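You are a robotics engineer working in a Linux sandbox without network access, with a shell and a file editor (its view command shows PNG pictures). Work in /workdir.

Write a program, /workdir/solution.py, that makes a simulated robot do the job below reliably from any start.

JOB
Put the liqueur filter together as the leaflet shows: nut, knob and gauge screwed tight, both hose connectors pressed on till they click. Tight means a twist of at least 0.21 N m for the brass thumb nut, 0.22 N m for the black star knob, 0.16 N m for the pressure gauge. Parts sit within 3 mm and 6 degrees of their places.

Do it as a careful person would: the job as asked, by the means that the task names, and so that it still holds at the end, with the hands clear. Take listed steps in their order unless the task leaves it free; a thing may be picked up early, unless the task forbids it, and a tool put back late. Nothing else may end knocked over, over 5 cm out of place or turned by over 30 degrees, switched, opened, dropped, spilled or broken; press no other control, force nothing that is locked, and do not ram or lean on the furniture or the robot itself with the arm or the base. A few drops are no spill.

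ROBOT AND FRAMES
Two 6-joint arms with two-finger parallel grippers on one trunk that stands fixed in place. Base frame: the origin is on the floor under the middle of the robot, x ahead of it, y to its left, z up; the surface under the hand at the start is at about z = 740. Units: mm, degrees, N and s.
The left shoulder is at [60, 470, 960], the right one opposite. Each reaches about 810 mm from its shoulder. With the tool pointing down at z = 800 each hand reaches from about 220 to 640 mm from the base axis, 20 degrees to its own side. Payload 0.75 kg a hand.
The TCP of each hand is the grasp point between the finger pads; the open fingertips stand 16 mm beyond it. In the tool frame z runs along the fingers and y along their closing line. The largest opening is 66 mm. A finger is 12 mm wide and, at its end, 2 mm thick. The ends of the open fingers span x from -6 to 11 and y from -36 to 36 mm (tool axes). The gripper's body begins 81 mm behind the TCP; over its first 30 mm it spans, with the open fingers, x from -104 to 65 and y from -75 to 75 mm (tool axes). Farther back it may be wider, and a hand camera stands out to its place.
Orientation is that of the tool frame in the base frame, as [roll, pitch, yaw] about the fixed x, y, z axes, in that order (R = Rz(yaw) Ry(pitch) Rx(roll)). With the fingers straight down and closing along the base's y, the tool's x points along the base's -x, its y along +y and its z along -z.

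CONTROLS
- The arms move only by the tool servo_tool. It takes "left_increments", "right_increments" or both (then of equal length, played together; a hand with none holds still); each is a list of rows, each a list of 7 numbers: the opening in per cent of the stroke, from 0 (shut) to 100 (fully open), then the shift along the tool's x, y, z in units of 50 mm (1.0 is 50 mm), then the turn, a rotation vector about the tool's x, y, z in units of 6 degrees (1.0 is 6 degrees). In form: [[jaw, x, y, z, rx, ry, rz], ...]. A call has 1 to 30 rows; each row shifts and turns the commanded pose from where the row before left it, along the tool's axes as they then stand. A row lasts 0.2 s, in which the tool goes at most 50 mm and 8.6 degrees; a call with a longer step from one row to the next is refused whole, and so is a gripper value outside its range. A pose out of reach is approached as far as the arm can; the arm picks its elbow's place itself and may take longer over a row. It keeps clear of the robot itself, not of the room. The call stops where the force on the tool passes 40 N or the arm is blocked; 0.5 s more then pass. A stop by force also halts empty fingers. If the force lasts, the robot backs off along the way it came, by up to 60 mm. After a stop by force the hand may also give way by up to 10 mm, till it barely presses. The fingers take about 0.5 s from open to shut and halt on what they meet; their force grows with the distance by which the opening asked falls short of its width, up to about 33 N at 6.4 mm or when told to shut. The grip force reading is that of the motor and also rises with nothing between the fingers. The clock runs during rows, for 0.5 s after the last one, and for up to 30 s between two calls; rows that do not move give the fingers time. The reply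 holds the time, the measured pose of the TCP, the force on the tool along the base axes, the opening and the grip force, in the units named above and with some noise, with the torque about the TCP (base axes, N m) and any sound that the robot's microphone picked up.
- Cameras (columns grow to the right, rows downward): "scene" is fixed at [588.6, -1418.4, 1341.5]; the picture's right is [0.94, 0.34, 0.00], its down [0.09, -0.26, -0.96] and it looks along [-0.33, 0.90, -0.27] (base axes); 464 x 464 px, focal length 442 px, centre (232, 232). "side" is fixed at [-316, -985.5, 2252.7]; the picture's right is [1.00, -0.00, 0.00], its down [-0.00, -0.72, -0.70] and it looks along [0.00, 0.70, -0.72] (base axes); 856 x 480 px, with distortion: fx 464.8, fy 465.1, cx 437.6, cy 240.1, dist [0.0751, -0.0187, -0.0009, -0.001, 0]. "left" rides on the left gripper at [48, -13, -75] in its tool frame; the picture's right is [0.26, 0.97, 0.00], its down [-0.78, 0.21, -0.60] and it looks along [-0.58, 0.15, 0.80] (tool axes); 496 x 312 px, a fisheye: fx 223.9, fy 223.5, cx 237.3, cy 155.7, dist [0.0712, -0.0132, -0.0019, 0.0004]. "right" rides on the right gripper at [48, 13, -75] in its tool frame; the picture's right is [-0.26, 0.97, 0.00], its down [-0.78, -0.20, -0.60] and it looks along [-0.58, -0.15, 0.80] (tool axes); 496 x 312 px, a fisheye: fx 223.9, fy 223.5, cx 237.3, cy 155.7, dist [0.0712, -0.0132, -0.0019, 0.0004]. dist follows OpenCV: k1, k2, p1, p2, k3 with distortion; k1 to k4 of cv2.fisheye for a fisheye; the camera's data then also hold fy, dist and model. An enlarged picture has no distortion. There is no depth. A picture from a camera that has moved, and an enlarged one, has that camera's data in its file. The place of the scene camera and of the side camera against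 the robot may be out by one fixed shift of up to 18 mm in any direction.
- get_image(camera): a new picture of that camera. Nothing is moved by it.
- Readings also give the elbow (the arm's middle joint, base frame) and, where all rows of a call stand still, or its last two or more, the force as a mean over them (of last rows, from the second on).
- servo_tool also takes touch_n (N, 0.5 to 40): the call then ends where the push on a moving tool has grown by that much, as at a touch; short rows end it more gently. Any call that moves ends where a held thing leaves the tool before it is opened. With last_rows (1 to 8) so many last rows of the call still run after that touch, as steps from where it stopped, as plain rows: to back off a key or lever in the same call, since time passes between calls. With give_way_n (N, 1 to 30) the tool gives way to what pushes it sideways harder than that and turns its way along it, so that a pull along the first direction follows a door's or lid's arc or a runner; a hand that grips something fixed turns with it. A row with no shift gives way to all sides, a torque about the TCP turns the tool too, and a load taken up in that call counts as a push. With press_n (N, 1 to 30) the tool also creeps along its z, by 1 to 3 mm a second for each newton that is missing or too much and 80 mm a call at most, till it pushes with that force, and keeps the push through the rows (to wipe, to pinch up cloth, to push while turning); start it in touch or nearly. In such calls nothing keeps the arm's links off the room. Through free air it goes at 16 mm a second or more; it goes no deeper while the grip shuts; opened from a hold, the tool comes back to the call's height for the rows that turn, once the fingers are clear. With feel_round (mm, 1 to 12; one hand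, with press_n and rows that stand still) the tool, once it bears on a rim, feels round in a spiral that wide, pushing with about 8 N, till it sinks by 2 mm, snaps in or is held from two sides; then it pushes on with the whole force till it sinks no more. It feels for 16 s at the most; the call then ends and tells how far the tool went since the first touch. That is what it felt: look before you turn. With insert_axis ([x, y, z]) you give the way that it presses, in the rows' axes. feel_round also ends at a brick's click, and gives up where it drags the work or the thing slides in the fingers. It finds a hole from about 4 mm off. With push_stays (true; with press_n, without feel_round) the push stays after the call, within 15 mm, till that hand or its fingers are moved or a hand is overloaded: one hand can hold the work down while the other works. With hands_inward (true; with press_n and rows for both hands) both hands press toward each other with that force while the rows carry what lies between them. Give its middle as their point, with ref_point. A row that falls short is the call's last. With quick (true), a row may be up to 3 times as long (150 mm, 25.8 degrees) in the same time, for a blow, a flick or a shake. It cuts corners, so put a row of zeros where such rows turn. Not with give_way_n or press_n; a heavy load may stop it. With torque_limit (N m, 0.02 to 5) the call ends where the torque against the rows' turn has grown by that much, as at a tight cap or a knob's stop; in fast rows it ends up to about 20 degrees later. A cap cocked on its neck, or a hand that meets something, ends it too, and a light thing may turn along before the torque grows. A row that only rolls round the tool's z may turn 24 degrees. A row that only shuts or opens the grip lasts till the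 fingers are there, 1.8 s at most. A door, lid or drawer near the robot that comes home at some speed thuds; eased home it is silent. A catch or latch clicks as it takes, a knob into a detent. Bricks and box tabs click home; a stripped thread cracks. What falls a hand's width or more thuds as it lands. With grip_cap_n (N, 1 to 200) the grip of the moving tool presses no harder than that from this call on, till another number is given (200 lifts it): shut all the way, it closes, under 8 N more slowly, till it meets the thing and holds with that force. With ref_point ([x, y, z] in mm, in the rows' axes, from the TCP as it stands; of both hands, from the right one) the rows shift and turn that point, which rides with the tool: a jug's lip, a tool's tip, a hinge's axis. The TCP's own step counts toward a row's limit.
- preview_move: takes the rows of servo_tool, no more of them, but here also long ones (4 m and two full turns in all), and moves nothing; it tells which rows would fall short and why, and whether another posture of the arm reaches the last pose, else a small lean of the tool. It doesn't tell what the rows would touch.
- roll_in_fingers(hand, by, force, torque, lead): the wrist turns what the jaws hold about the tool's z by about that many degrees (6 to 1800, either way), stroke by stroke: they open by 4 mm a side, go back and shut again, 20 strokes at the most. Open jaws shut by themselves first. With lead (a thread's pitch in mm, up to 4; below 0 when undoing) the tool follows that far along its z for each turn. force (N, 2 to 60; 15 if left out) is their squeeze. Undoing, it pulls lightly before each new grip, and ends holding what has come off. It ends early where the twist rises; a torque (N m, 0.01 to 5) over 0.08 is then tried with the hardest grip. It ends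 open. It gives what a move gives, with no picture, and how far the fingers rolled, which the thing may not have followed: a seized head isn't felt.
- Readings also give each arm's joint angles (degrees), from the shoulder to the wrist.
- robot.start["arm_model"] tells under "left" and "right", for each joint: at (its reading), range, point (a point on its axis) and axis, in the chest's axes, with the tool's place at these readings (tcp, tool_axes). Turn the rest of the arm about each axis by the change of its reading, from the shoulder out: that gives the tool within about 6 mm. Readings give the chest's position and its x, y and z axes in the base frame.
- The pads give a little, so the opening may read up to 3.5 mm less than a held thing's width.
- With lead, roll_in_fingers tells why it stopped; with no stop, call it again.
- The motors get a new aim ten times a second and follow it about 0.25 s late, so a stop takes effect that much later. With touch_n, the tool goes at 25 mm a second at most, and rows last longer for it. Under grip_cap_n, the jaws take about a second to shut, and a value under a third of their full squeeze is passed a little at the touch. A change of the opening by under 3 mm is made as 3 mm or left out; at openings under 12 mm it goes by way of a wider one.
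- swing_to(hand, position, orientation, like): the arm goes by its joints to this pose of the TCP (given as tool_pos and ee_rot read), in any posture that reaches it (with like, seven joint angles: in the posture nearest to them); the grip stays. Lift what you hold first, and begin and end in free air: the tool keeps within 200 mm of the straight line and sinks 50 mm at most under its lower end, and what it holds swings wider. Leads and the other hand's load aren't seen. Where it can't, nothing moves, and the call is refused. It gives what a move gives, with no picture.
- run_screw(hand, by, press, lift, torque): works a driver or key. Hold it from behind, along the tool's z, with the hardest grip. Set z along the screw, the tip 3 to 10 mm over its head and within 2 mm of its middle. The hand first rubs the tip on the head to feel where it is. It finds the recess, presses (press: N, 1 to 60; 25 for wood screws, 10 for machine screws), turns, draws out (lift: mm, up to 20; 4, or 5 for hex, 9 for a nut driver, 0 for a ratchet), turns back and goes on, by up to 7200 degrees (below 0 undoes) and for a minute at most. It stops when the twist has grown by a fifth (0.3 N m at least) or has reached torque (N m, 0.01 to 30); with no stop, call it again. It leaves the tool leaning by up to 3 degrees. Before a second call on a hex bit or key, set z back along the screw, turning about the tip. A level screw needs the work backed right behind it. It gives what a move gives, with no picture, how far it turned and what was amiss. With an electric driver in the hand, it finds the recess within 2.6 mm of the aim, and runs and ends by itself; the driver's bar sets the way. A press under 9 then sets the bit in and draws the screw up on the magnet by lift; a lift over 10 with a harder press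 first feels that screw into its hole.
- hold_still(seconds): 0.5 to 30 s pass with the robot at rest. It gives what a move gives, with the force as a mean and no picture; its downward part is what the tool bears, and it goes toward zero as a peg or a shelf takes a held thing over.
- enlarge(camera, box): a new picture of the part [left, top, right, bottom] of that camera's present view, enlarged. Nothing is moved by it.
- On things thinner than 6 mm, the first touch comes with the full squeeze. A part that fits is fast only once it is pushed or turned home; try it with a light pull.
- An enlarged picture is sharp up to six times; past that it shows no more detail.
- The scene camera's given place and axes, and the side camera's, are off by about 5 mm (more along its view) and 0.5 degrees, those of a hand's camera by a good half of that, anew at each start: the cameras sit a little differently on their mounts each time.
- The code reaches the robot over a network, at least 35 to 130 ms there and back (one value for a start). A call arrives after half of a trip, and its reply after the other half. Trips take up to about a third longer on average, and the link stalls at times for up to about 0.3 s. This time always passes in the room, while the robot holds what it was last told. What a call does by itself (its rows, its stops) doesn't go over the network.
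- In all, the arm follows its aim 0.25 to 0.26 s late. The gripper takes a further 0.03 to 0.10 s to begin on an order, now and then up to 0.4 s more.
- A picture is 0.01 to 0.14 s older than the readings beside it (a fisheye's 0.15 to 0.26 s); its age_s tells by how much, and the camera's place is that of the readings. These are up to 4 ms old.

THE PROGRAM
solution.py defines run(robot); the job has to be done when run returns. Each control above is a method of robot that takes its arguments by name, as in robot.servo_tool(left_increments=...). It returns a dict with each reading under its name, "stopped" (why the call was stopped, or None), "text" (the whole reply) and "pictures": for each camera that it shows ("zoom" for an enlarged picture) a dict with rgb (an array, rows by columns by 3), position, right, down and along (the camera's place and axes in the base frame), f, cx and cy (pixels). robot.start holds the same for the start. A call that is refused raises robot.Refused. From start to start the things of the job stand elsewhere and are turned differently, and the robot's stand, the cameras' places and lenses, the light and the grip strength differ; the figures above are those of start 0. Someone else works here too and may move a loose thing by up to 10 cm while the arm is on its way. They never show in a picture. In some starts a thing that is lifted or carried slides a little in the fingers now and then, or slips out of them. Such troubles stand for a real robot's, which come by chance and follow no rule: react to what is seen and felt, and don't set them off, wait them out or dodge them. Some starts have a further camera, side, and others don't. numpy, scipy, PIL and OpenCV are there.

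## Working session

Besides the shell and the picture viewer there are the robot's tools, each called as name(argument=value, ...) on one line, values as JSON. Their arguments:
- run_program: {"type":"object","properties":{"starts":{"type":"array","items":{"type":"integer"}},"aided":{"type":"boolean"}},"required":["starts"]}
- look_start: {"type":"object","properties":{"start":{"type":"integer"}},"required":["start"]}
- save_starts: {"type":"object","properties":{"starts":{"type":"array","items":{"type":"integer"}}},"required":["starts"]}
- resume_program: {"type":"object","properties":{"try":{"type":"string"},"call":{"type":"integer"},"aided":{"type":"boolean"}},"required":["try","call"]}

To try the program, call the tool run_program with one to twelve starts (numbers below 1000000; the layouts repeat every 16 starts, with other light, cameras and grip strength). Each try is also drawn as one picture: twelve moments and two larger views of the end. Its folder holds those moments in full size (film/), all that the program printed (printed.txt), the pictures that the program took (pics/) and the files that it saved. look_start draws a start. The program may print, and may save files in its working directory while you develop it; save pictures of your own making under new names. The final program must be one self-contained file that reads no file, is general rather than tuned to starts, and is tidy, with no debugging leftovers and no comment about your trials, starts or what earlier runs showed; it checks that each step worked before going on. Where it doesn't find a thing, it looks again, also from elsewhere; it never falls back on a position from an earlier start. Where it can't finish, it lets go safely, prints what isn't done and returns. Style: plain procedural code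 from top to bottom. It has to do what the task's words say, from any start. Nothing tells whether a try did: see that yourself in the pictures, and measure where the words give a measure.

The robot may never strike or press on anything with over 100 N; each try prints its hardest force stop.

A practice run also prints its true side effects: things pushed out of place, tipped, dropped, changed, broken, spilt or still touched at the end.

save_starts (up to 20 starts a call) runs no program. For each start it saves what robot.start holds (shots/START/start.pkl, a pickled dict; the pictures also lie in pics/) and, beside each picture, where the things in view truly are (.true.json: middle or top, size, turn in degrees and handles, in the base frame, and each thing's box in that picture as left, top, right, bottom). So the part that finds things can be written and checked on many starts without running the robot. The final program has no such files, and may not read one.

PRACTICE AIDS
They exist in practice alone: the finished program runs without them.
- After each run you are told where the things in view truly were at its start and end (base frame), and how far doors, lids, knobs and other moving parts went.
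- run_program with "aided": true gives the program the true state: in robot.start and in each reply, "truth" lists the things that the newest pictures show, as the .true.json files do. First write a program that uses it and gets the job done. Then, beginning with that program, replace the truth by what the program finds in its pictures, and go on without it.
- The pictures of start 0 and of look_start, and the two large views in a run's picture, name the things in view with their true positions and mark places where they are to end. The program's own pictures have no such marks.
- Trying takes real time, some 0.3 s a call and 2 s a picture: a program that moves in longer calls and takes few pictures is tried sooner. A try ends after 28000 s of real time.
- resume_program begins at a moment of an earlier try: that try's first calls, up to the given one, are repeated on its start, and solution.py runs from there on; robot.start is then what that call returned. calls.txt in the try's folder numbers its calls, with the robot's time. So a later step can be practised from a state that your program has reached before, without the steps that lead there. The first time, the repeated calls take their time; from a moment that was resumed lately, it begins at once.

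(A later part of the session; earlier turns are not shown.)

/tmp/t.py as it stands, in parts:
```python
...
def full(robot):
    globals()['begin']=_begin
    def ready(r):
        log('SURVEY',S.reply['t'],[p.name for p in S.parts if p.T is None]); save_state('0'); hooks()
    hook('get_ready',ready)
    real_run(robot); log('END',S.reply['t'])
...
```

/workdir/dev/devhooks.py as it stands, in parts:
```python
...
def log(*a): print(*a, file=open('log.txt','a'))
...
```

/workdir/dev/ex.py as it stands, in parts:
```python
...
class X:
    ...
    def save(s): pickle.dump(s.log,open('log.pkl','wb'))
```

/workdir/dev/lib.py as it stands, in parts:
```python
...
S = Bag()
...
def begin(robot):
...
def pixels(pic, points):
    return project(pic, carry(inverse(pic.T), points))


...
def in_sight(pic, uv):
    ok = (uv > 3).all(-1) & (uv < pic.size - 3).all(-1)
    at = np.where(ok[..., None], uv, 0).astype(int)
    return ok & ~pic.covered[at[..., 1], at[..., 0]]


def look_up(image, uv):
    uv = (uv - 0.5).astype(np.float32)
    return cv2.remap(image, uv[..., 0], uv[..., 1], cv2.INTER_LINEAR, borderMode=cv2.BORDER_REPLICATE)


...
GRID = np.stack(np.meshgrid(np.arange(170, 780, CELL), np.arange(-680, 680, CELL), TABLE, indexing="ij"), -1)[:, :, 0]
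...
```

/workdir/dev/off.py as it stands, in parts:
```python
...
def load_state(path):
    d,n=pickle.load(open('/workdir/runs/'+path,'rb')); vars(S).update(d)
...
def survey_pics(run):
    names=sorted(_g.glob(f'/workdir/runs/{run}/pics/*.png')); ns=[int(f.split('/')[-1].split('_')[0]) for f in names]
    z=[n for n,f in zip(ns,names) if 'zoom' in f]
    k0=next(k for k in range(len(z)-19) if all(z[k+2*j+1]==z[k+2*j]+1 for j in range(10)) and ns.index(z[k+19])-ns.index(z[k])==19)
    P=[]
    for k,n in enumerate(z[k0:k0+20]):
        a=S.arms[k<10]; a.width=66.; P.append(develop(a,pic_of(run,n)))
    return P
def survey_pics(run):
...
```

View /workdir/dev/v.png

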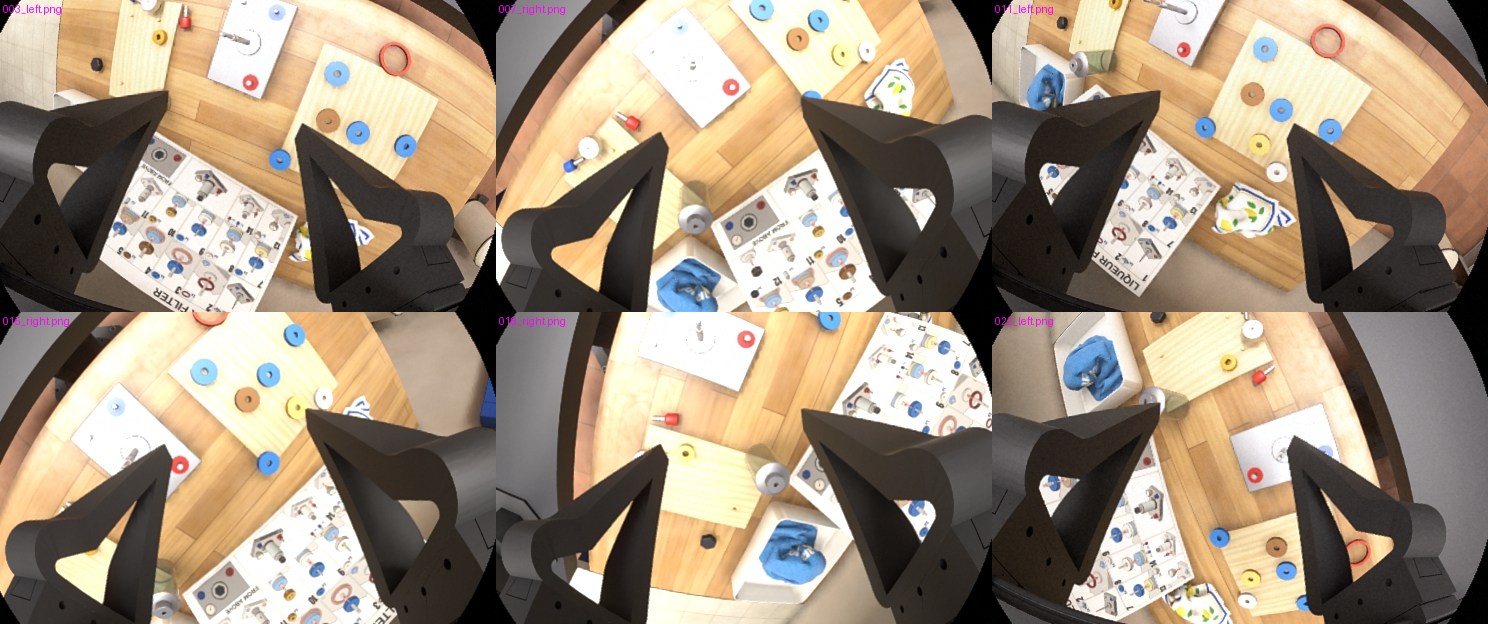

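```bash
cd /workdir/dev && cat src/s3_vision.py | sed -n 1,184p
```

```text
# ---------------------------------------------------------------- pictures

def project(pic, points):
    """Pixels of points given in the camera's frame."""
    x, y, z = points[..., 0], points[..., 1], points[..., 2]
    if pic.dist is None:
        scale = 1 / np.maximum(z, 1e-3)
    else:
        r = np.hypot(x, y) + 1e-9
        t = np.arctan2(r, z)
        scale = t * np.polyval([*pic.dist[::-1], 1], t * t) / r
    return np.stack([pic.cx + pic.f * x * scale, pic.cy + pic.fy * y * scale], -1)


def pixels(pic, points):
    return project(pic, carry(inverse(pic.T), points))


def rays(pic, uv):
    """Directions, in the base frame, in which pixels look."""
    a = (np.asarray(uv, float) - [pic.cx, pic.cy]) / [pic.f, pic.fy]
    r = np.linalg.norm(a, axis=-1, keepdims=True) + 1e-9
    if pic.dist is None:
        t = np.arctan(r)
    else:
        t = r.copy()
        for _ in range(6):
            t = r / np.polyval([*pic.dist[::-1], 1], t * t)
    return np.concatenate([a / r * np.sin(t), np.cos(t)], -1) @ pic.T[:3, :3].T


def on_level(pic, uv, z):
    d = rays(pic, uv)
    return pic.T[:3, 3] + d * (z - pic.T[2, 3]) / np.minimum(d[..., 2:], -1e-3)


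def lens_of(data):
    return Bag(f=data["f"], fy=data.get("fy", data["f"]), cx=data["cx"], cy=data["cy"], size=np.array(data["rgb"].shape[1::-1]),
               dist=np.array(data["dist"]) if data.get("model") == "fisheye" else None)


def eye(arm, fix=None):
    """The hand camera's pose in the tool's frame."""
    fix = arm.fix if fix is None else fix
    return shifted(arm.mount, fix[6:9]) @ pose(from_rotvec(fix[9:]), 0)


def aimed_lens(arm, T):
    """The hand camera as it would be with the tool at T."""
    return Bag(**vars(arm.lens), T=T @ eye(arm))


def develop(arm, data):
    pic = lens_of(data)
    pic.arm, pic.rgb, pic.width, pic.tone = arm, data["rgb"], arm.width, None
    pic.q = backward(arm, camera_pose(data) @ inverse(arm.mount))
    pic.tool = forward(arm, pic.q + arm.fix[:6])
    pic.T = pic.tool @ eye(arm)
    pic.soft = 16 * np.sqrt(cv2.GaussianBlur(pic.rgb.astype(np.float32), (0, 0), 0.8) + 6)
    pic.covered = finger_mask(pic)
    return pic


def photo(arm):
    return develop(arm, S.robot.get_image(camera=arm.name)["pictures"][arm.name])


def closeup(arm, points, margin=6):
    """An enlarged picture that takes in the given points."""
    uv = pixels(aimed_lens(arm, tool(arm)), points)
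    size = arm.lens.size
    low, high = np.clip(uv.min(0) - margin, 0, size), np.clip(uv.max(0) + margin, 0, size)
    half = np.clip((high - low).max() / 2, 40, 130)
    middle = np.clip((low + high) / 2, half, size - half)
    box = [int(v) for v in (*(middle - half), *(middle + half))]
    return develop(arm, S.robot.enlarge(camera=arm.name, box=box)["pictures"]["zoom"])


def finger_hulls(width):
    """Corner points of the convex pieces of both fingers, in the tool's frame."""
    return [[[x, side * (width / 2 + y), z] for x0, x1, y0, y1, z in piece for x in (x0, x1) for y in (y0, y1)]
            for side in (1, -1) for piece in FINGER]


def finger_mask(pic):
    mask = np.zeros(pic.rgb.shape[:2], np.uint8)
    share = np.linspace(0, 1, 9)[:, None, None, None]
    for hull in np.array(finger_hulls(pic.width)):
        points = carry(inverse(eye(pic.arm)), (hull[:, None] * share + hull[None] * (1 - share)).reshape(-1, 3))
        uv = np.clip(project(pic, points[points[:, 2] > 8]), -3000, 3000)
        cv2.fillConvexPoly(mask, cv2.convexHull(uv.astype(np.int32)), 1)
    reach = int(pic.f * 0.035)
    dark = cv2.GaussianBlur(pic.rgb.max(2), (0, 0), 1.0) < 70
    mask = (cv2.dilate(mask, np.ones((2 * reach + 1,) * 2, np.uint8)) & dark) | cv2.erode(mask, np.ones((reach,) * 2, np.uint8))
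    if pic.dist is not None:
        v, u = np.indices(mask.shape)
        mask |= np.hypot(u - pic.cx, v - pic.cy) > 250
    return cv2.dilate(mask, np.ones((7, 7), np.uint8)) > 0


def in_sight(pic, uv):
    ok = (uv > 3).all(-1) & (uv < pic.size - 3).all(-1)
    at = np.where(ok[..., None], uv, 0).astype(int)
    return ok & ~pic.covered[at[..., 1], at[..., 0]]


def look_up(image, uv):
    uv = (uv - 0.5).astype(np.float32)
    return cv2.remap(image, uv[..., 0], uv[..., 1], cv2.INTER_LINEAR, borderMode=cv2.BORDER_REPLICATE)


# ---------------------------------------------------------------- fitting shapes to edges

def shape_of(rims=(), walls=(), lines=(), solids=(), block=None):
    """Rims (x, y, z, radius), round walls (x, y, z0, z1, r0, r1) and lines give edges; solids and a block hide them."""
    points, tangents = [np.zeros((0, 3))], [np.zeros((0, 3))]
    for x, y, z, r in rims:
        a = np.linspace(0, 2 * np.pi, int(10 + 2 * r), endpoint=False)
        points.append(np.c_[x + r * np.cos(a), y + r * np.sin(a), 0 * a + z])
        tangents.append(np.c_[-np.sin(a), np.cos(a), 0 * a])
    for a, b in np.array(lines, float).reshape(-1, 2, 3):
        count = int(3 + np.linalg.norm(b - a) / 7)
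        points.append(a + (np.arange(count)[:, None] + 0.5) / count * (b - a))
        tangents.append(np.tile(unit(b - a), (count, 1)))
    strips = [(x, y, z0 + t * (z1 - z0), r0 + t * (r1 - r0), (r1 - r0) / (z1 - z0), side)
              for x, y, z0, z1, r0, r1 in walls for count in [int(3 + (z1 - z0) / 3)]
              for t in (np.arange(count) + 0.5) / count for side in (1, -1)]
    return Bag(points=np.vstack(points), tangents=np.vstack(tangents), strips=np.array(strips).reshape(-1, 6),
               solids=list(solids), block=block)


def hidden(shape, points, viewpoint):
    d = viewpoint - points
    d[abs(d) < 1e-6] = 1e-6
    out = np.zeros(len(points), bool)
    flat = d[:, 0] ** 2 + d[:, 1] ** 2
    for x, y, z0, z1, r in shape.solids:
        px, py = points[:, 0] - x, points[:, 1] - y
        b = px * d[:, 0] + py * d[:, 1]
        square = b * b - flat * (px * px + py * py - (r - 0.25) ** 2)
        root = np.sqrt(np.maximum(square, 0))
        t0, t1 = (z0 + 0.25 - points[:, 2]) / d[:, 2], (z1 - 0.25 - points[:, 2]) / d[:, 2]
        enter = np.maximum(np.maximum((-b - root) / flat, np.minimum(t0, t1)), 0)
        out |= (square > 0) & (np.minimum(np.minimum((root - b) / flat, np.maximum(t0, t1)), 1) > enter)
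    if shape.block is not None:
        t0, t1 = (np.add(shape.block[0], 0.3) - points) / d, (np.subtract(shape.block[1], 0.3) - points) / d
        out |= np.minimum(np.maximum(t0, t1).min(1), 1) > np.maximum(np.minimum(t0, t1).max(1), 0)
    return out


def outline(pic, shape, T, screens=()):
    """The edge points of a shape at T that the picture can show, their pixels and the edges' normals."""
    viewpoint = carry(inverse(T), pic.T[:3, 3])
    x, y, z, r, slope, side = shape.strips.T
    cosine = (r + slope * (viewpoint[2] - z)) / (np.hypot(viewpoint[0] - x, viewpoint[1] - y) + 1e-6)
    a = np.arctan2(viewpoint[1] - y, viewpoint[0] - x) + side * np.arccos(np.clip(cosine, -1, 1))
    seen = abs(cosine) < 0.97
    points = np.vstack([shape.points, np.c_[x + r * np.cos(a), y + r * np.sin(a), z][seen]])
    tangents = np.vstack([shape.tangents, np.c_[slope * np.cos(a), slope * np.sin(a), 0 * a + 1][seen]])
    keep = ~hidden(shape, points, viewpoint)
    points, tangents = carry(T, points[keep]), tangents[keep] @ T[:3, :3].T
    uv = pixels(pic, points)
    keep = in_sight(pic, uv)
    for other, place in screens:
        keep &= ~hidden(other, carry(inverse(place), points), carry(inverse(place), pic.T[:3, 3]))
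    along = pixels(pic, points[keep] + 0.1 * tangents[keep]) - uv[keep]
    return points[keep], uv[keep], along[:, ::-1] * [1, -1] / (np.linalg.norm(along, axis=1, keepdims=True) + 1e-9)


def nearest_edges(pic, uv, normals, span):
    """How far along each normal the best edge lies, and how much it can be trusted."""
    s = np.arange(-span - 1, span + 1.01, 0.5)
    line = uv[:, None] + s[:, None] * normals[:, None]
    across = 1.3 * (normals[:, ::-1] * [1, -1])[:, None]
    profile = (look_up(pic.soft, line - across) + look_up(pic.soft, line) + look_up(pic.soft, line + across)) / 3
    slope = np.linalg.norm(profile[:, 2:] - profile[:, :-2], axis=2)
    inner, s = slope[:, 1:-1], s[2:-2]
    merit = ((inner >= slope[:, :-2]) & (inner > slope[:, 2:])) * np.minimum(inner, 22) * np.exp(-(s / span) ** 2)
    k, best = np.arange(len(uv)), merit.argmax(1)
    before, peak, after = slope[k, best], slope[k, best + 1], slope[k, best + 2]
    offset = s[best] + 0.25 * (before - after) / np.minimum(before - 2 * peak + after, -1e-6)
    return offset, (merit.max(1) > 0) * np.clip((peak - 2.0) / 6, 0, 1)
```

```bash
cd /workdir && python3 - <<'EOF'
import cv2,numpy as np
ims=[]
for f,(x,y) in (('003_left',(255,50)),('007_right',(195,70)),('015_right',(135,130)),('022_left',(295,135))):
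    im=cv2.imread(f'runs/030_start63/pics/{f}.png'); im=cv2.copyMakeBorder(im,80,80,80,80,0)[y:y+160,x:x+160]; ims.append(cv2.resize(im,None,fx=2.5,fy=2.5,interpolation=cv2.INTER_CUBIC))
top=np.hstack(ims)
bot=np.hstack([cv2.resize(cv2.imread(f'runs/030_start59/o{n:04d}_look.jpg'),(400,400)) for n in (197,199,203,219)])
cv2.imwrite('dev/v.png',np.vstack([top,bot]))
for f,pts in (('003_left',[(277,13),(250,82),(235,60)]),('007_right',[(186,28),(235,88),(165,65)])):
    im=cv2.GaussianBlur(cv2.imread(f'runs/030_start63/pics/{f}.png'),(0,0),1)[...,::-1]
    for x,y in pts: print(f,im[y,x-5],im[y,x+5],im[y+5,x],im[y-5,x])
EOF
```

```text
003_left [198 217 252] [202 220 253] [194 212 251] [211 224 250]
003_left [233 137 134] [234  97  91] [223  92  86] [237 105 100]
003_left [253 254 255] [253 255 255] [252 253 254] [254 254 255]
007_right [209 223 238] [235 250 253] [233 249 253] [233 249 253]
007_right [248 119 112] [242 127 120] [243 111 104] [244 146 140]
007_right [255 255 255] [254 254 254] [255 255 255] [255 255 255]
```

View /workdir/dev/v.png

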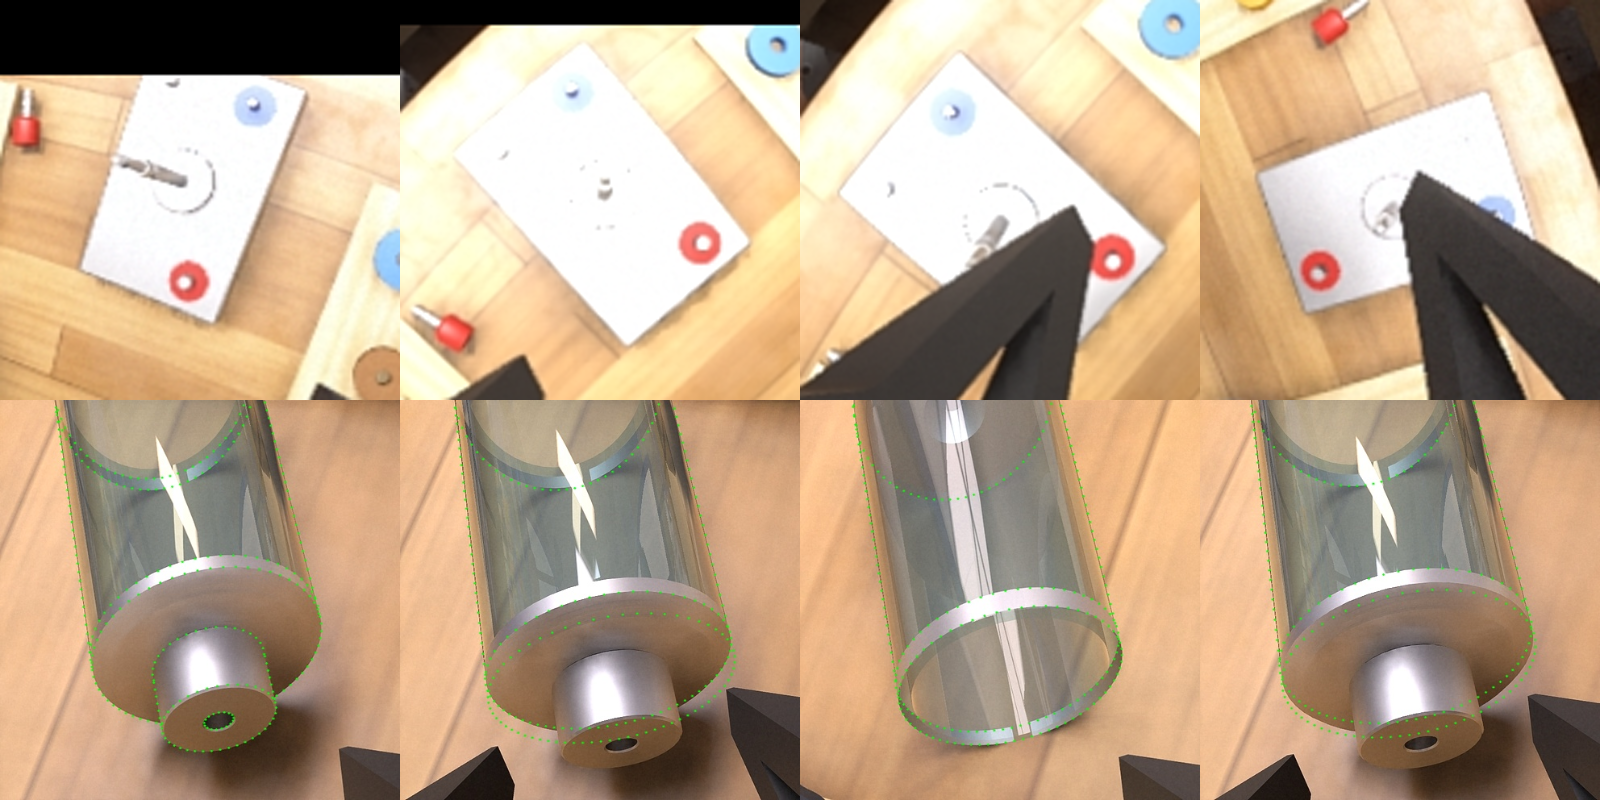

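save_starts(starts=[63,64,65,66,67,68,69,70,71,72,73,74,75,76,77,78,79,80,81,82])

```text
shots/63: start.pkl, pics/000_scene.true.json, pics/000_right.true.json, pics/000_left.true.json, pics/000_side.true.json
shots/64: start.pkl, pics/000_scene.true.json, pics/000_right.true.json, pics/000_left.true.json, pics/000_side.true.json
shots/65: start.pkl, pics/000_scene.true.json, pics/000_right.true.json, pics/000_left.true.json, pics/000_side.true.json
shots/66: start.pkl, pics/000_scene.true.json, pics/000_right.true.json, pics/000_left.true.json, pics/000_side.true.json
shots/67: start.pkl, pics/000_scene.true.json, pics/000_right.true.json, pics/000_left.true.json, pics/000_side.true.json
shots/68: start.pkl, pics/000_scene.true.json, pics/000_right.true.json, pics/000_left.true.json, pics/000_side.true.json
shots/69: start.pkl, pics/000_scene.true.json, pics/000_right.true.json, pics/000_left.true.json, pics/000_side.true.json
shots/70: start.pkl, pics/000_scene.true.json, pics/000_right.true.json, pics/000_left.true.json, pics/000_side.true.json
shots/71: start.pkl, pics/000_scene.true.json, pics/000_right.true.json, pics/000_left.true.json, pics/000_side.true.json
shots/72: start.pkl, pics/000_scene.true.json, pics/000_right.true.json, pics/000_left.true.json, pics/000_side.true.json
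shots/73: start.pkl, pics/000_scene.true.json, pics/000_right.true.json, pics/000_left.true.json, pics/000_side.true.json
shots/74: start.pkl, pics/000_scene.true.json, pics/000_right.true.json, pics/000_left.true.json, pics/000_side.true.json
shots/75: start.pkl, pics/000_scene.true.json, pics/000_right.true.json, pics/000_left.true.json, pics/000_side.true.json
shots/76: start.pkl, pics/000_scene.true.json, pics/000_right.true.json, pics/000_left.true.json, pics/000_side.true.json
shots/77: start.pkl, pics/000_scene.true.json, pics/000_right.true.json, pics/000_left.true.json, pics/000_side.true.json
shots/78: start.pkl, pics/000_scene.true.json, pics/000_right.true.json, pics/000_left.true.json, pics/000_side.true.json
shots/79: start.pkl, pics/000_scene.true.json, pics/000_right.true.json, pics/000_left.true.json, pics/000_side.true.json
shots/80: start.pkl, pics/000_scene.true.json, pics/000_right.true.json, pics/000_left.true.json, pics/000_side.true.json
shots/81: start.pkl, pics/000_scene.true.json, pics/000_right.true.json, pics/000_left.true.json, pics/000_side.true.json
shots/82: start.pkl, pics/000_scene.true.json, pics/000_right.true.json, pics/000_left.true.json, pics/000_side.true.json
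```

save_starts(starts=[83,84,85,86,87,88,89,90,91,92,93,94,95,96,97,98,99,100,101,102])

```text
shots/83: start.pkl, pics/000_scene.true.json, pics/000_right.true.json, pics/000_left.true.json, pics/000_side.true.json
shots/84: start.pkl, pics/000_scene.true.json, pics/000_right.true.json, pics/000_left.true.json, pics/000_side.true.json
shots/85: start.pkl, pics/000_scene.true.json, pics/000_right.true.json, pics/000_left.true.json, pics/000_side.true.json
shots/86: start.pkl, pics/000_scene.true.json, pics/000_right.true.json, pics/000_left.true.json, pics/000_side.true.json
shots/87: start.pkl, pics/000_scene.true.json, pics/000_right.true.json, pics/000_left.true.json, pics/000_side.true.json
shots/88: start.pkl, pics/000_scene.true.json, pics/000_right.true.json, pics/000_left.true.json, pics/000_side.true.json
shots/89: start.pkl, pics/000_scene.true.json, pics/000_right.true.json, pics/000_left.true.json, pics/000_side.true.json
shots/90: start.pkl, pics/000_scene.true.json, pics/000_right.true.json, pics/000_left.true.json, pics/000_side.true.json
shots/91: start.pkl, pics/000_scene.true.json, pics/000_right.true.json, pics/000_left.true.json, pics/000_side.true.json
shots/92: start.pkl, pics/000_scene.true.json, pics/000_right.true.json, pics/000_left.true.json, pics/000_side.true.json
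shots/93: start.pkl, pics/000_scene.true.json, pics/000_right.true.json, pics/000_left.true.json, pics/000_side.true.json
shots/94: start.pkl, pics/000_scene.true.json, pics/000_right.true.json, pics/000_left.true.json, pics/000_side.true.json
shots/95: start.pkl, pics/000_scene.true.json, pics/000_right.true.json, pics/000_left.true.json, pics/000_side.true.json
shots/96: start.pkl, pics/000_scene.true.json, pics/000_right.true.json, pics/000_left.true.json, pics/000_side.true.json
shots/97: start.pkl, pics/000_scene.true.json, pics/000_right.true.json, pics/000_left.true.json, pics/000_side.true.json
shots/98: start.pkl, pics/000_scene.true.json, pics/000_right.true.json, pics/000_left.true.json, pics/000_side.true.json
shots/99: start.pkl, pics/000_scene.true.json, pics/000_right.true.json, pics/000_left.true.json, pics/000_side.true.json
shots/100: start.pkl, pics/000_scene.true.json, pics/000_right.true.json, pics/000_left.true.json, pics/000_side.true.json
shots/101: start.pkl, pics/000_scene.true.json, pics/000_right.true.json, pics/000_left.true.json, pics/000_side.true.json
shots/102: start.pkl, pics/000_scene.true.json, pics/000_right.true.json, pics/000_left.true.json, pics/000_side.true.json
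```

save_starts(starts=[103,104,105,106,107,108,109,110,111,112,113,114,115,116,117,118,119,120,121,122])

```text
shots/103: start.pkl, pics/000_scene.true.json, pics/000_right.true.json, pics/000_left.true.json, pics/000_side.true.json
shots/104: start.pkl, pics/000_scene.true.json, pics/000_right.true.json, pics/000_left.true.json, pics/000_side.true.json
shots/105: start.pkl, pics/000_scene.true.json, pics/000_right.true.json, pics/000_left.true.json, pics/000_side.true.json
shots/106: start.pkl, pics/000_scene.true.json, pics/000_right.true.json, pics/000_left.true.json, pics/000_side.true.json
shots/107: start.pkl, pics/000_scene.true.json, pics/000_right.true.json, pics/000_left.true.json, pics/000_side.true.json
shots/108: start.pkl, pics/000_scene.true.json, pics/000_right.true.json, pics/000_left.true.json, pics/000_side.true.json
shots/109: start.pkl, pics/000_scene.true.json, pics/000_right.true.json, pics/000_left.true.json, pics/000_side.true.json
shots/110: start.pkl, pics/000_scene.true.json, pics/000_right.true.json, pics/000_left.true.json, pics/000_side.true.json
shots/111: start.pkl, pics/000_scene.true.json, pics/000_right.true.json, pics/000_left.true.json, pics/000_side.true.json
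shots/112: start.pkl, pics/000_scene.true.json, pics/000_right.true.json, pics/000_left.true.json, pics/000_side.true.json
shots/113: start.pkl, pics/000_scene.true.json, pics/000_right.true.json, pics/000_left.true.json, pics/000_side.true.json
shots/114: start.pkl, pics/000_scene.true.json, pics/000_right.true.json, pics/000_left.true.json, pics/000_side.true.json
shots/115: start.pkl, pics/000_scene.true.json, pics/000_right.true.json, pics/000_left.true.json, pics/000_side.true.json
shots/116: start.pkl, pics/000_scene.true.json, pics/000_right.true.json, pics/000_left.true.json, pics/000_side.true.json
shots/117: start.pkl, pics/000_scene.true.json, pics/000_right.true.json, pics/000_left.true.json, pics/000_side.true.json
shots/118: start.pkl, pics/000_scene.true.json, pics/000_right.true.json, pics/000_left.true.json, pics/000_side.true.json
shots/119: start.pkl, pics/000_scene.true.json, pics/000_right.true.json, pics/000_left.true.json, pics/000_side.true.json
shots/120: start.pkl, pics/000_scene.true.json, pics/000_right.true.json, pics/000_left.true.json, pics/000_side.true.json
shots/121: start.pkl, pics/000_scene.true.json, pics/000_right.true.json, pics/000_left.true.json, pics/000_side.true.json
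shots/122: start.pkl, pics/000_scene.true.json, pics/000_right.true.json, pics/000_left.true.json, pics/000_side.true.json
```

save_starts(starts=[123,124,125,126,127,128,129,130,131,132,133,134,135,136,137,138,139,140,141,142])

```text
shots/123: start.pkl, pics/000_scene.true.json, pics/000_right.true.json, pics/000_left.true.json, pics/000_side.true.json
shots/124: start.pkl, pics/000_scene.true.json, pics/000_right.true.json, pics/000_left.true.json, pics/000_side.true.json
shots/125: start.pkl, pics/000_scene.true.json, pics/000_right.true.json, pics/000_left.true.json, pics/000_side.true.json
shots/126: start.pkl, pics/000_scene.true.json, pics/000_right.true.json, pics/000_left.true.json, pics/000_side.true.json
shots/127: start.pkl, pics/000_scene.true.json, pics/000_right.true.json, pics/000_left.true.json, pics/000_side.true.json
shots/128: start.pkl, pics/000_scene.true.json, pics/000_right.true.json, pics/000_left.true.json, pics/000_side.true.json
shots/129: start.pkl, pics/000_scene.true.json, pics/000_right.true.json, pics/000_left.true.json, pics/000_side.true.json
shots/130: start.pkl, pics/000_scene.true.json, pics/000_right.true.json, pics/000_left.true.json, pics/000_side.true.json
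shots/131: start.pkl, pics/000_scene.true.json, pics/000_right.true.json, pics/000_left.true.json, pics/000_side.true.json
shots/132: start.pkl, pics/000_scene.true.json, pics/000_right.true.json, pics/000_left.true.json, pics/000_side.true.json
shots/133: start.pkl, pics/000_scene.true.json, pics/000_right.true.json, pics/000_left.true.json, pics/000_side.true.json
shots/134: start.pkl, pics/000_scene.true.json, pics/000_right.true.json, pics/000_left.true.json, pics/000_side.true.json
shots/135: start.pkl, pics/000_scene.true.json, pics/000_right.true.json, pics/000_left.true.json, pics/000_side.true.json
shots/136: start.pkl, pics/000_scene.true.json, pics/000_right.true.json, pics/000_left.true.json, pics/000_side.true.json
shots/137: start.pkl, pics/000_scene.true.json, pics/000_right.true.json, pics/000_left.true.json, pics/000_side.true.json
shots/138: start.pkl, pics/000_scene.true.json, pics/000_right.true.json, pics/000_left.true.json, pics/000_side.true.json
shots/139: start.pkl, pics/000_scene.true.json, pics/000_right.true.json, pics/000_left.true.json, pics/000_side.true.json
shots/140: start.pkl, pics/000_scene.true.json, pics/000_right.true.json, pics/000_left.true.json, pics/000_side.true.json
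shots/141: start.pkl, pics/000_scene.true.json, pics/000_right.true.json, pics/000_left.true.json, pics/000_side.true.json
shots/142: start.pkl, pics/000_scene.true.json, pics/000_right.true.json, pics/000_left.true.json, pics/000_side.true.json
```

```bash
cd /workdir/dev && cat > k1.py <<'EOF'
import cv2,numpy as np,json,glob
# light statistics from the scene / side cameras and hand cameras
rows=[]
for s in list(range(16))+list(range(63,143)):
    o=[s]
    for cam in ('left','right'):
        im=cv2.imread(f'/workdir/shots/{s}/pics/000_{cam}.png')[...,::-1].astype(float)
        top=im[:90,130:360].reshape(-1,3); w=top[(top[:,0]>top[:,2]*1.25)&(top[:,0]>50)]
        m=np.median(w,0) if len(w)>300 else np.full(3,np.nan)
        o+=[m[1],np.log(m[0]/m[1]),np.log(m[1]/m[2]),(top.max(1)>250).mean()]
    rows.append(o)
R=np.array(rows); np.save('/tmp/light.npy',R)
np.set_printoptions(suppress=True,precision=2,linewidth=200)
print(np.nanpercentile(R[:,1:],[0,5,25,50,75,95,100],axis=0))
k=np.argsort(np.nanmean(R[:,[1,5]],1)); print('dark',R[k[:8],0]); print('bright',R[k[-12:],0]); print(R[R[:,0]==63])
k=np.argsort(R[:,4]+R[:,8]); print('sat',R[k[-12:]][:,[0,4,8]].T)
sel=list(R[np.argsort(np.nanmean(R[:,[1,5]],1))[[0,1,2,3,-4,-3,-2,-1]],0].astype(int))+list(R[k[-7:],0].astype(int))+[63]
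ims=[]
for s in sel:
    im=cv2.resize(cv2.imread(f'/workdir/shots/{s}/pics/000_right.png'),(372,234)); cv2.putText(im,str(s),(5,20),0,.7,(255,0,255),2); ims.append(im)
cv2.imwrite('v.png',np.vstack([np.hstack(ims[i:i+4]) for i in range(0,16,4)]))
EOF
python3 k1.py
```

```text
[[106.     0.11   0.17   0.    54.     0.15   0.21   0.  ]
 [120.75   0.16   0.22   0.   121.     0.17   0.23   0.  ]
 [139.75   0.19   0.26   0.   134.75   0.2    0.28   0.  ]
 [155.     0.22   0.3    0.   147.5    0.23   0.3    0.  ]
 [176.     0.24   0.32   0.07 168.5    0.25   0.33   0.03]
 [197.     0.28   0.37   0.48 192.25   0.31   0.37   0.26]
 [209.     0.31   0.4    0.68 205.     0.34   0.43   0.72]]
dark [119. 131.  99.  14. 118.  82. 122. 115.]
bright [  1. 140. 130.  81. 108.  93.   5.  64.  66.  80.  63. 112.]
[[ 63.   197.     0.22   0.29   0.48 201.     0.22   0.34   0.72]]
sat [[104.    88.   140.     5.    80.    65.    93.    66.    64.   130.   112.    63.  ]
 [  0.39   0.39   0.41   0.36   0.28   0.01   0.67   0.5    0.49   0.57   0.68   0.48]
 [  0.     0.     0.     0.17   0.26   0.63   0.     0.25   0.3    0.22   0.26   0.72]]
```

View /workdir/dev/v.png

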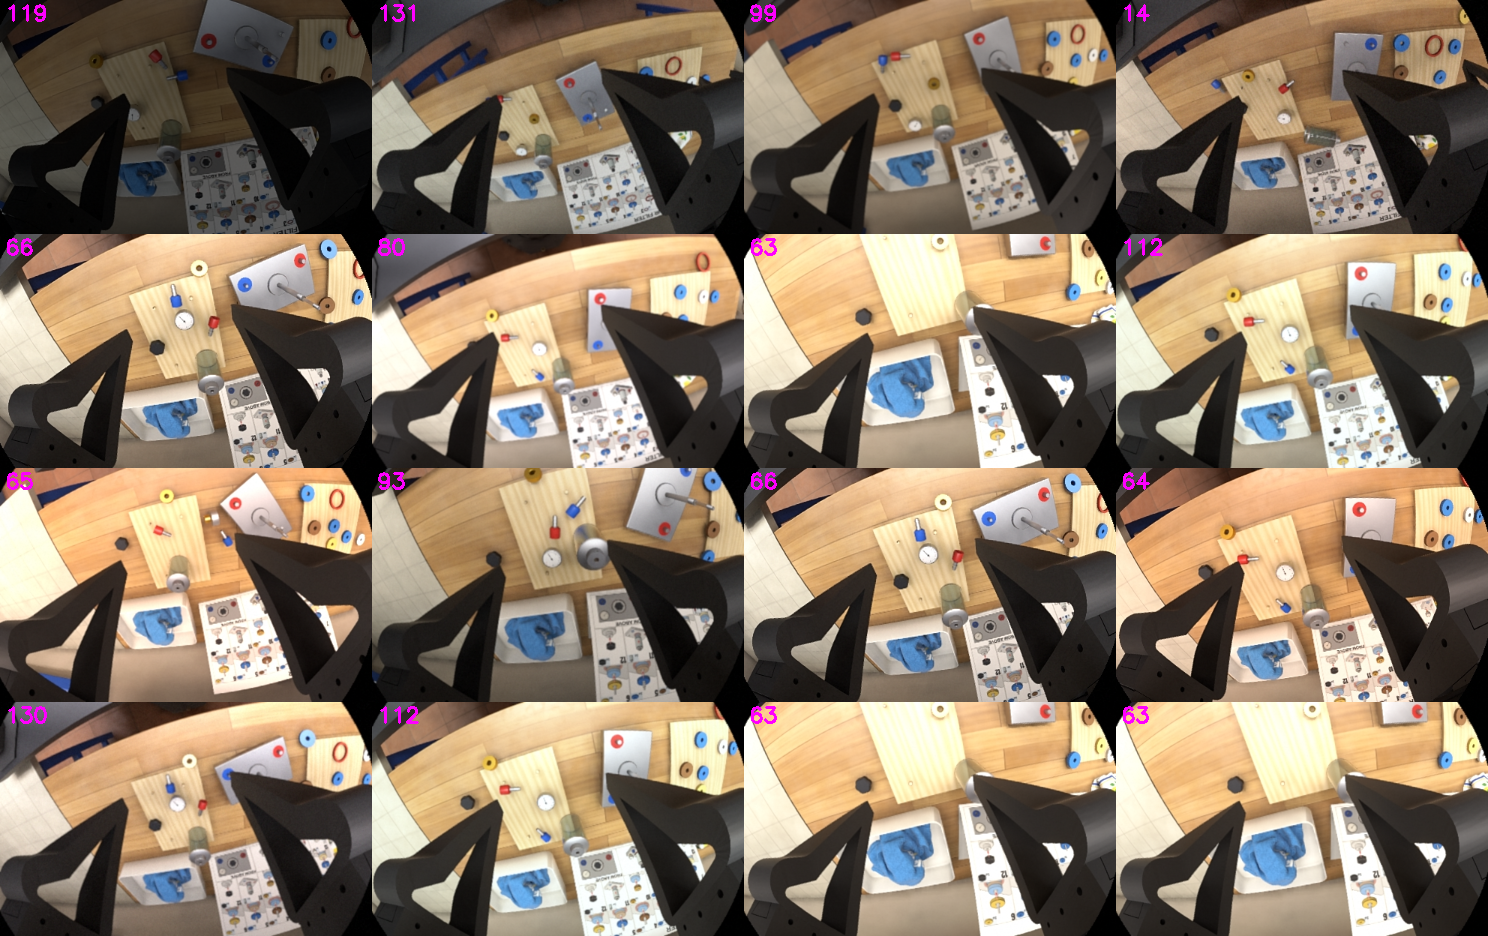

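```bash
cd /workdir/dev && cat > k2.py <<'EOF'
from off import *
import glob
class R: pass
def level(pic):
    uv=pixels(pic,GRID[20:100:2,40:300:2].reshape(-1,3)); ok=in_sight(pic,uv)
    return (np.median(look_up(pic.rgb,uv[ok][None])[0,:,1]) if ok.sum() else 0),ok.sum()
L={}
for s in list(range(16))+list(range(63,143)):
    r=R(); r.start=pickle.load(open(f'/workdir/shots/{s}/start.pkl','rb')); begin(r); L[s]=[level(a.open_view) for a in S.arms]
A=np.array(list(L.values())); print(np.percentile(A.reshape(-1,2),[0,1,5,25,50,75,95,99,100],axis=0).T)
print({s:[int(v[0]) for v in L[s]] for s in (119,131,99,14,118,82,63,65,66,80,112,130,93,64)})
for s in (52,54,59,62,49,57,58,50):
    run=f'029_start{s}'; load_state(run+'/state_0.pkl'); P=survey_pics(run)
    print(s,[int(level(a.open_view)[0]) for a in S.arms[::-1]],[int(level(p)[0]) for p in P])
EOF
python3 k2.py
```

```text
[[  61.    117.73  125.    140.    151.    169.    194.45  207.27  220.  ]
 [1665.   1929.65 2353.65 2729.25 2989.   3188.25 3412.75 3544.77 3681.  ]]
{119: [159, 61], 131: [155, 125], 99: [165, 133], 14: [122, 128], 118: [128, 139], 82: [134, 125], 63: [199, 207], 65: [156, 193], 66: [206, 183], 80: [179, 194], 112: [220, 196], 130: [199, 181], 93: [210, 147], 64: [199, 176]}
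52 [132, 166] [128, 121, 138, 142, 141, 134, 129, 169, 123, 134, 140, 156, 140, 143, 142, 156, 207, 131, 138, 134]
54 [189, 180] [156, 143, 153, 160, 158, 171, 142, 168, 146, 156, 154, 149, 152, 181, 144, 167, 194, 147, 153, 145]
59 [141, 163] [142, 133, 154, 137, 145, 137, 136, 146, 147, 127, 138, 159, 154, 168, 151, 147, 180, 132, 144, 144]
62 [195, 168] [149, 147, 162, 148, 154, 156, 146, 172, 147, 155, 145, 135, 136, 162, 147, 133, 159, 126, 138, 115]
49 [171, 154] [125, 139, 155, 151, 159, 139, 162, 151, 139, 144, 114, 120, 131, 103, 138, 97, 137, 91, 135, 87]
57 [157, 154] [120, 129, 131, 113, 121, 124, 130, 127, 117, 130, 130, 124, 123, 155, 114, 131, 139, 114, 129, 107]
58 [147, 131] [137, 127, 140, 130, 123, 123, 130, 128, 131, 126, 105, 115, 106, 133, 113, 117, 129, 122, 114, 103]
50 [161, 159] [124, 119, 101, 134, 105, 133, 109, 129, 111, 115, 112, 125, 128, 154, 106, 144, 130, 158, 130, 156]
```

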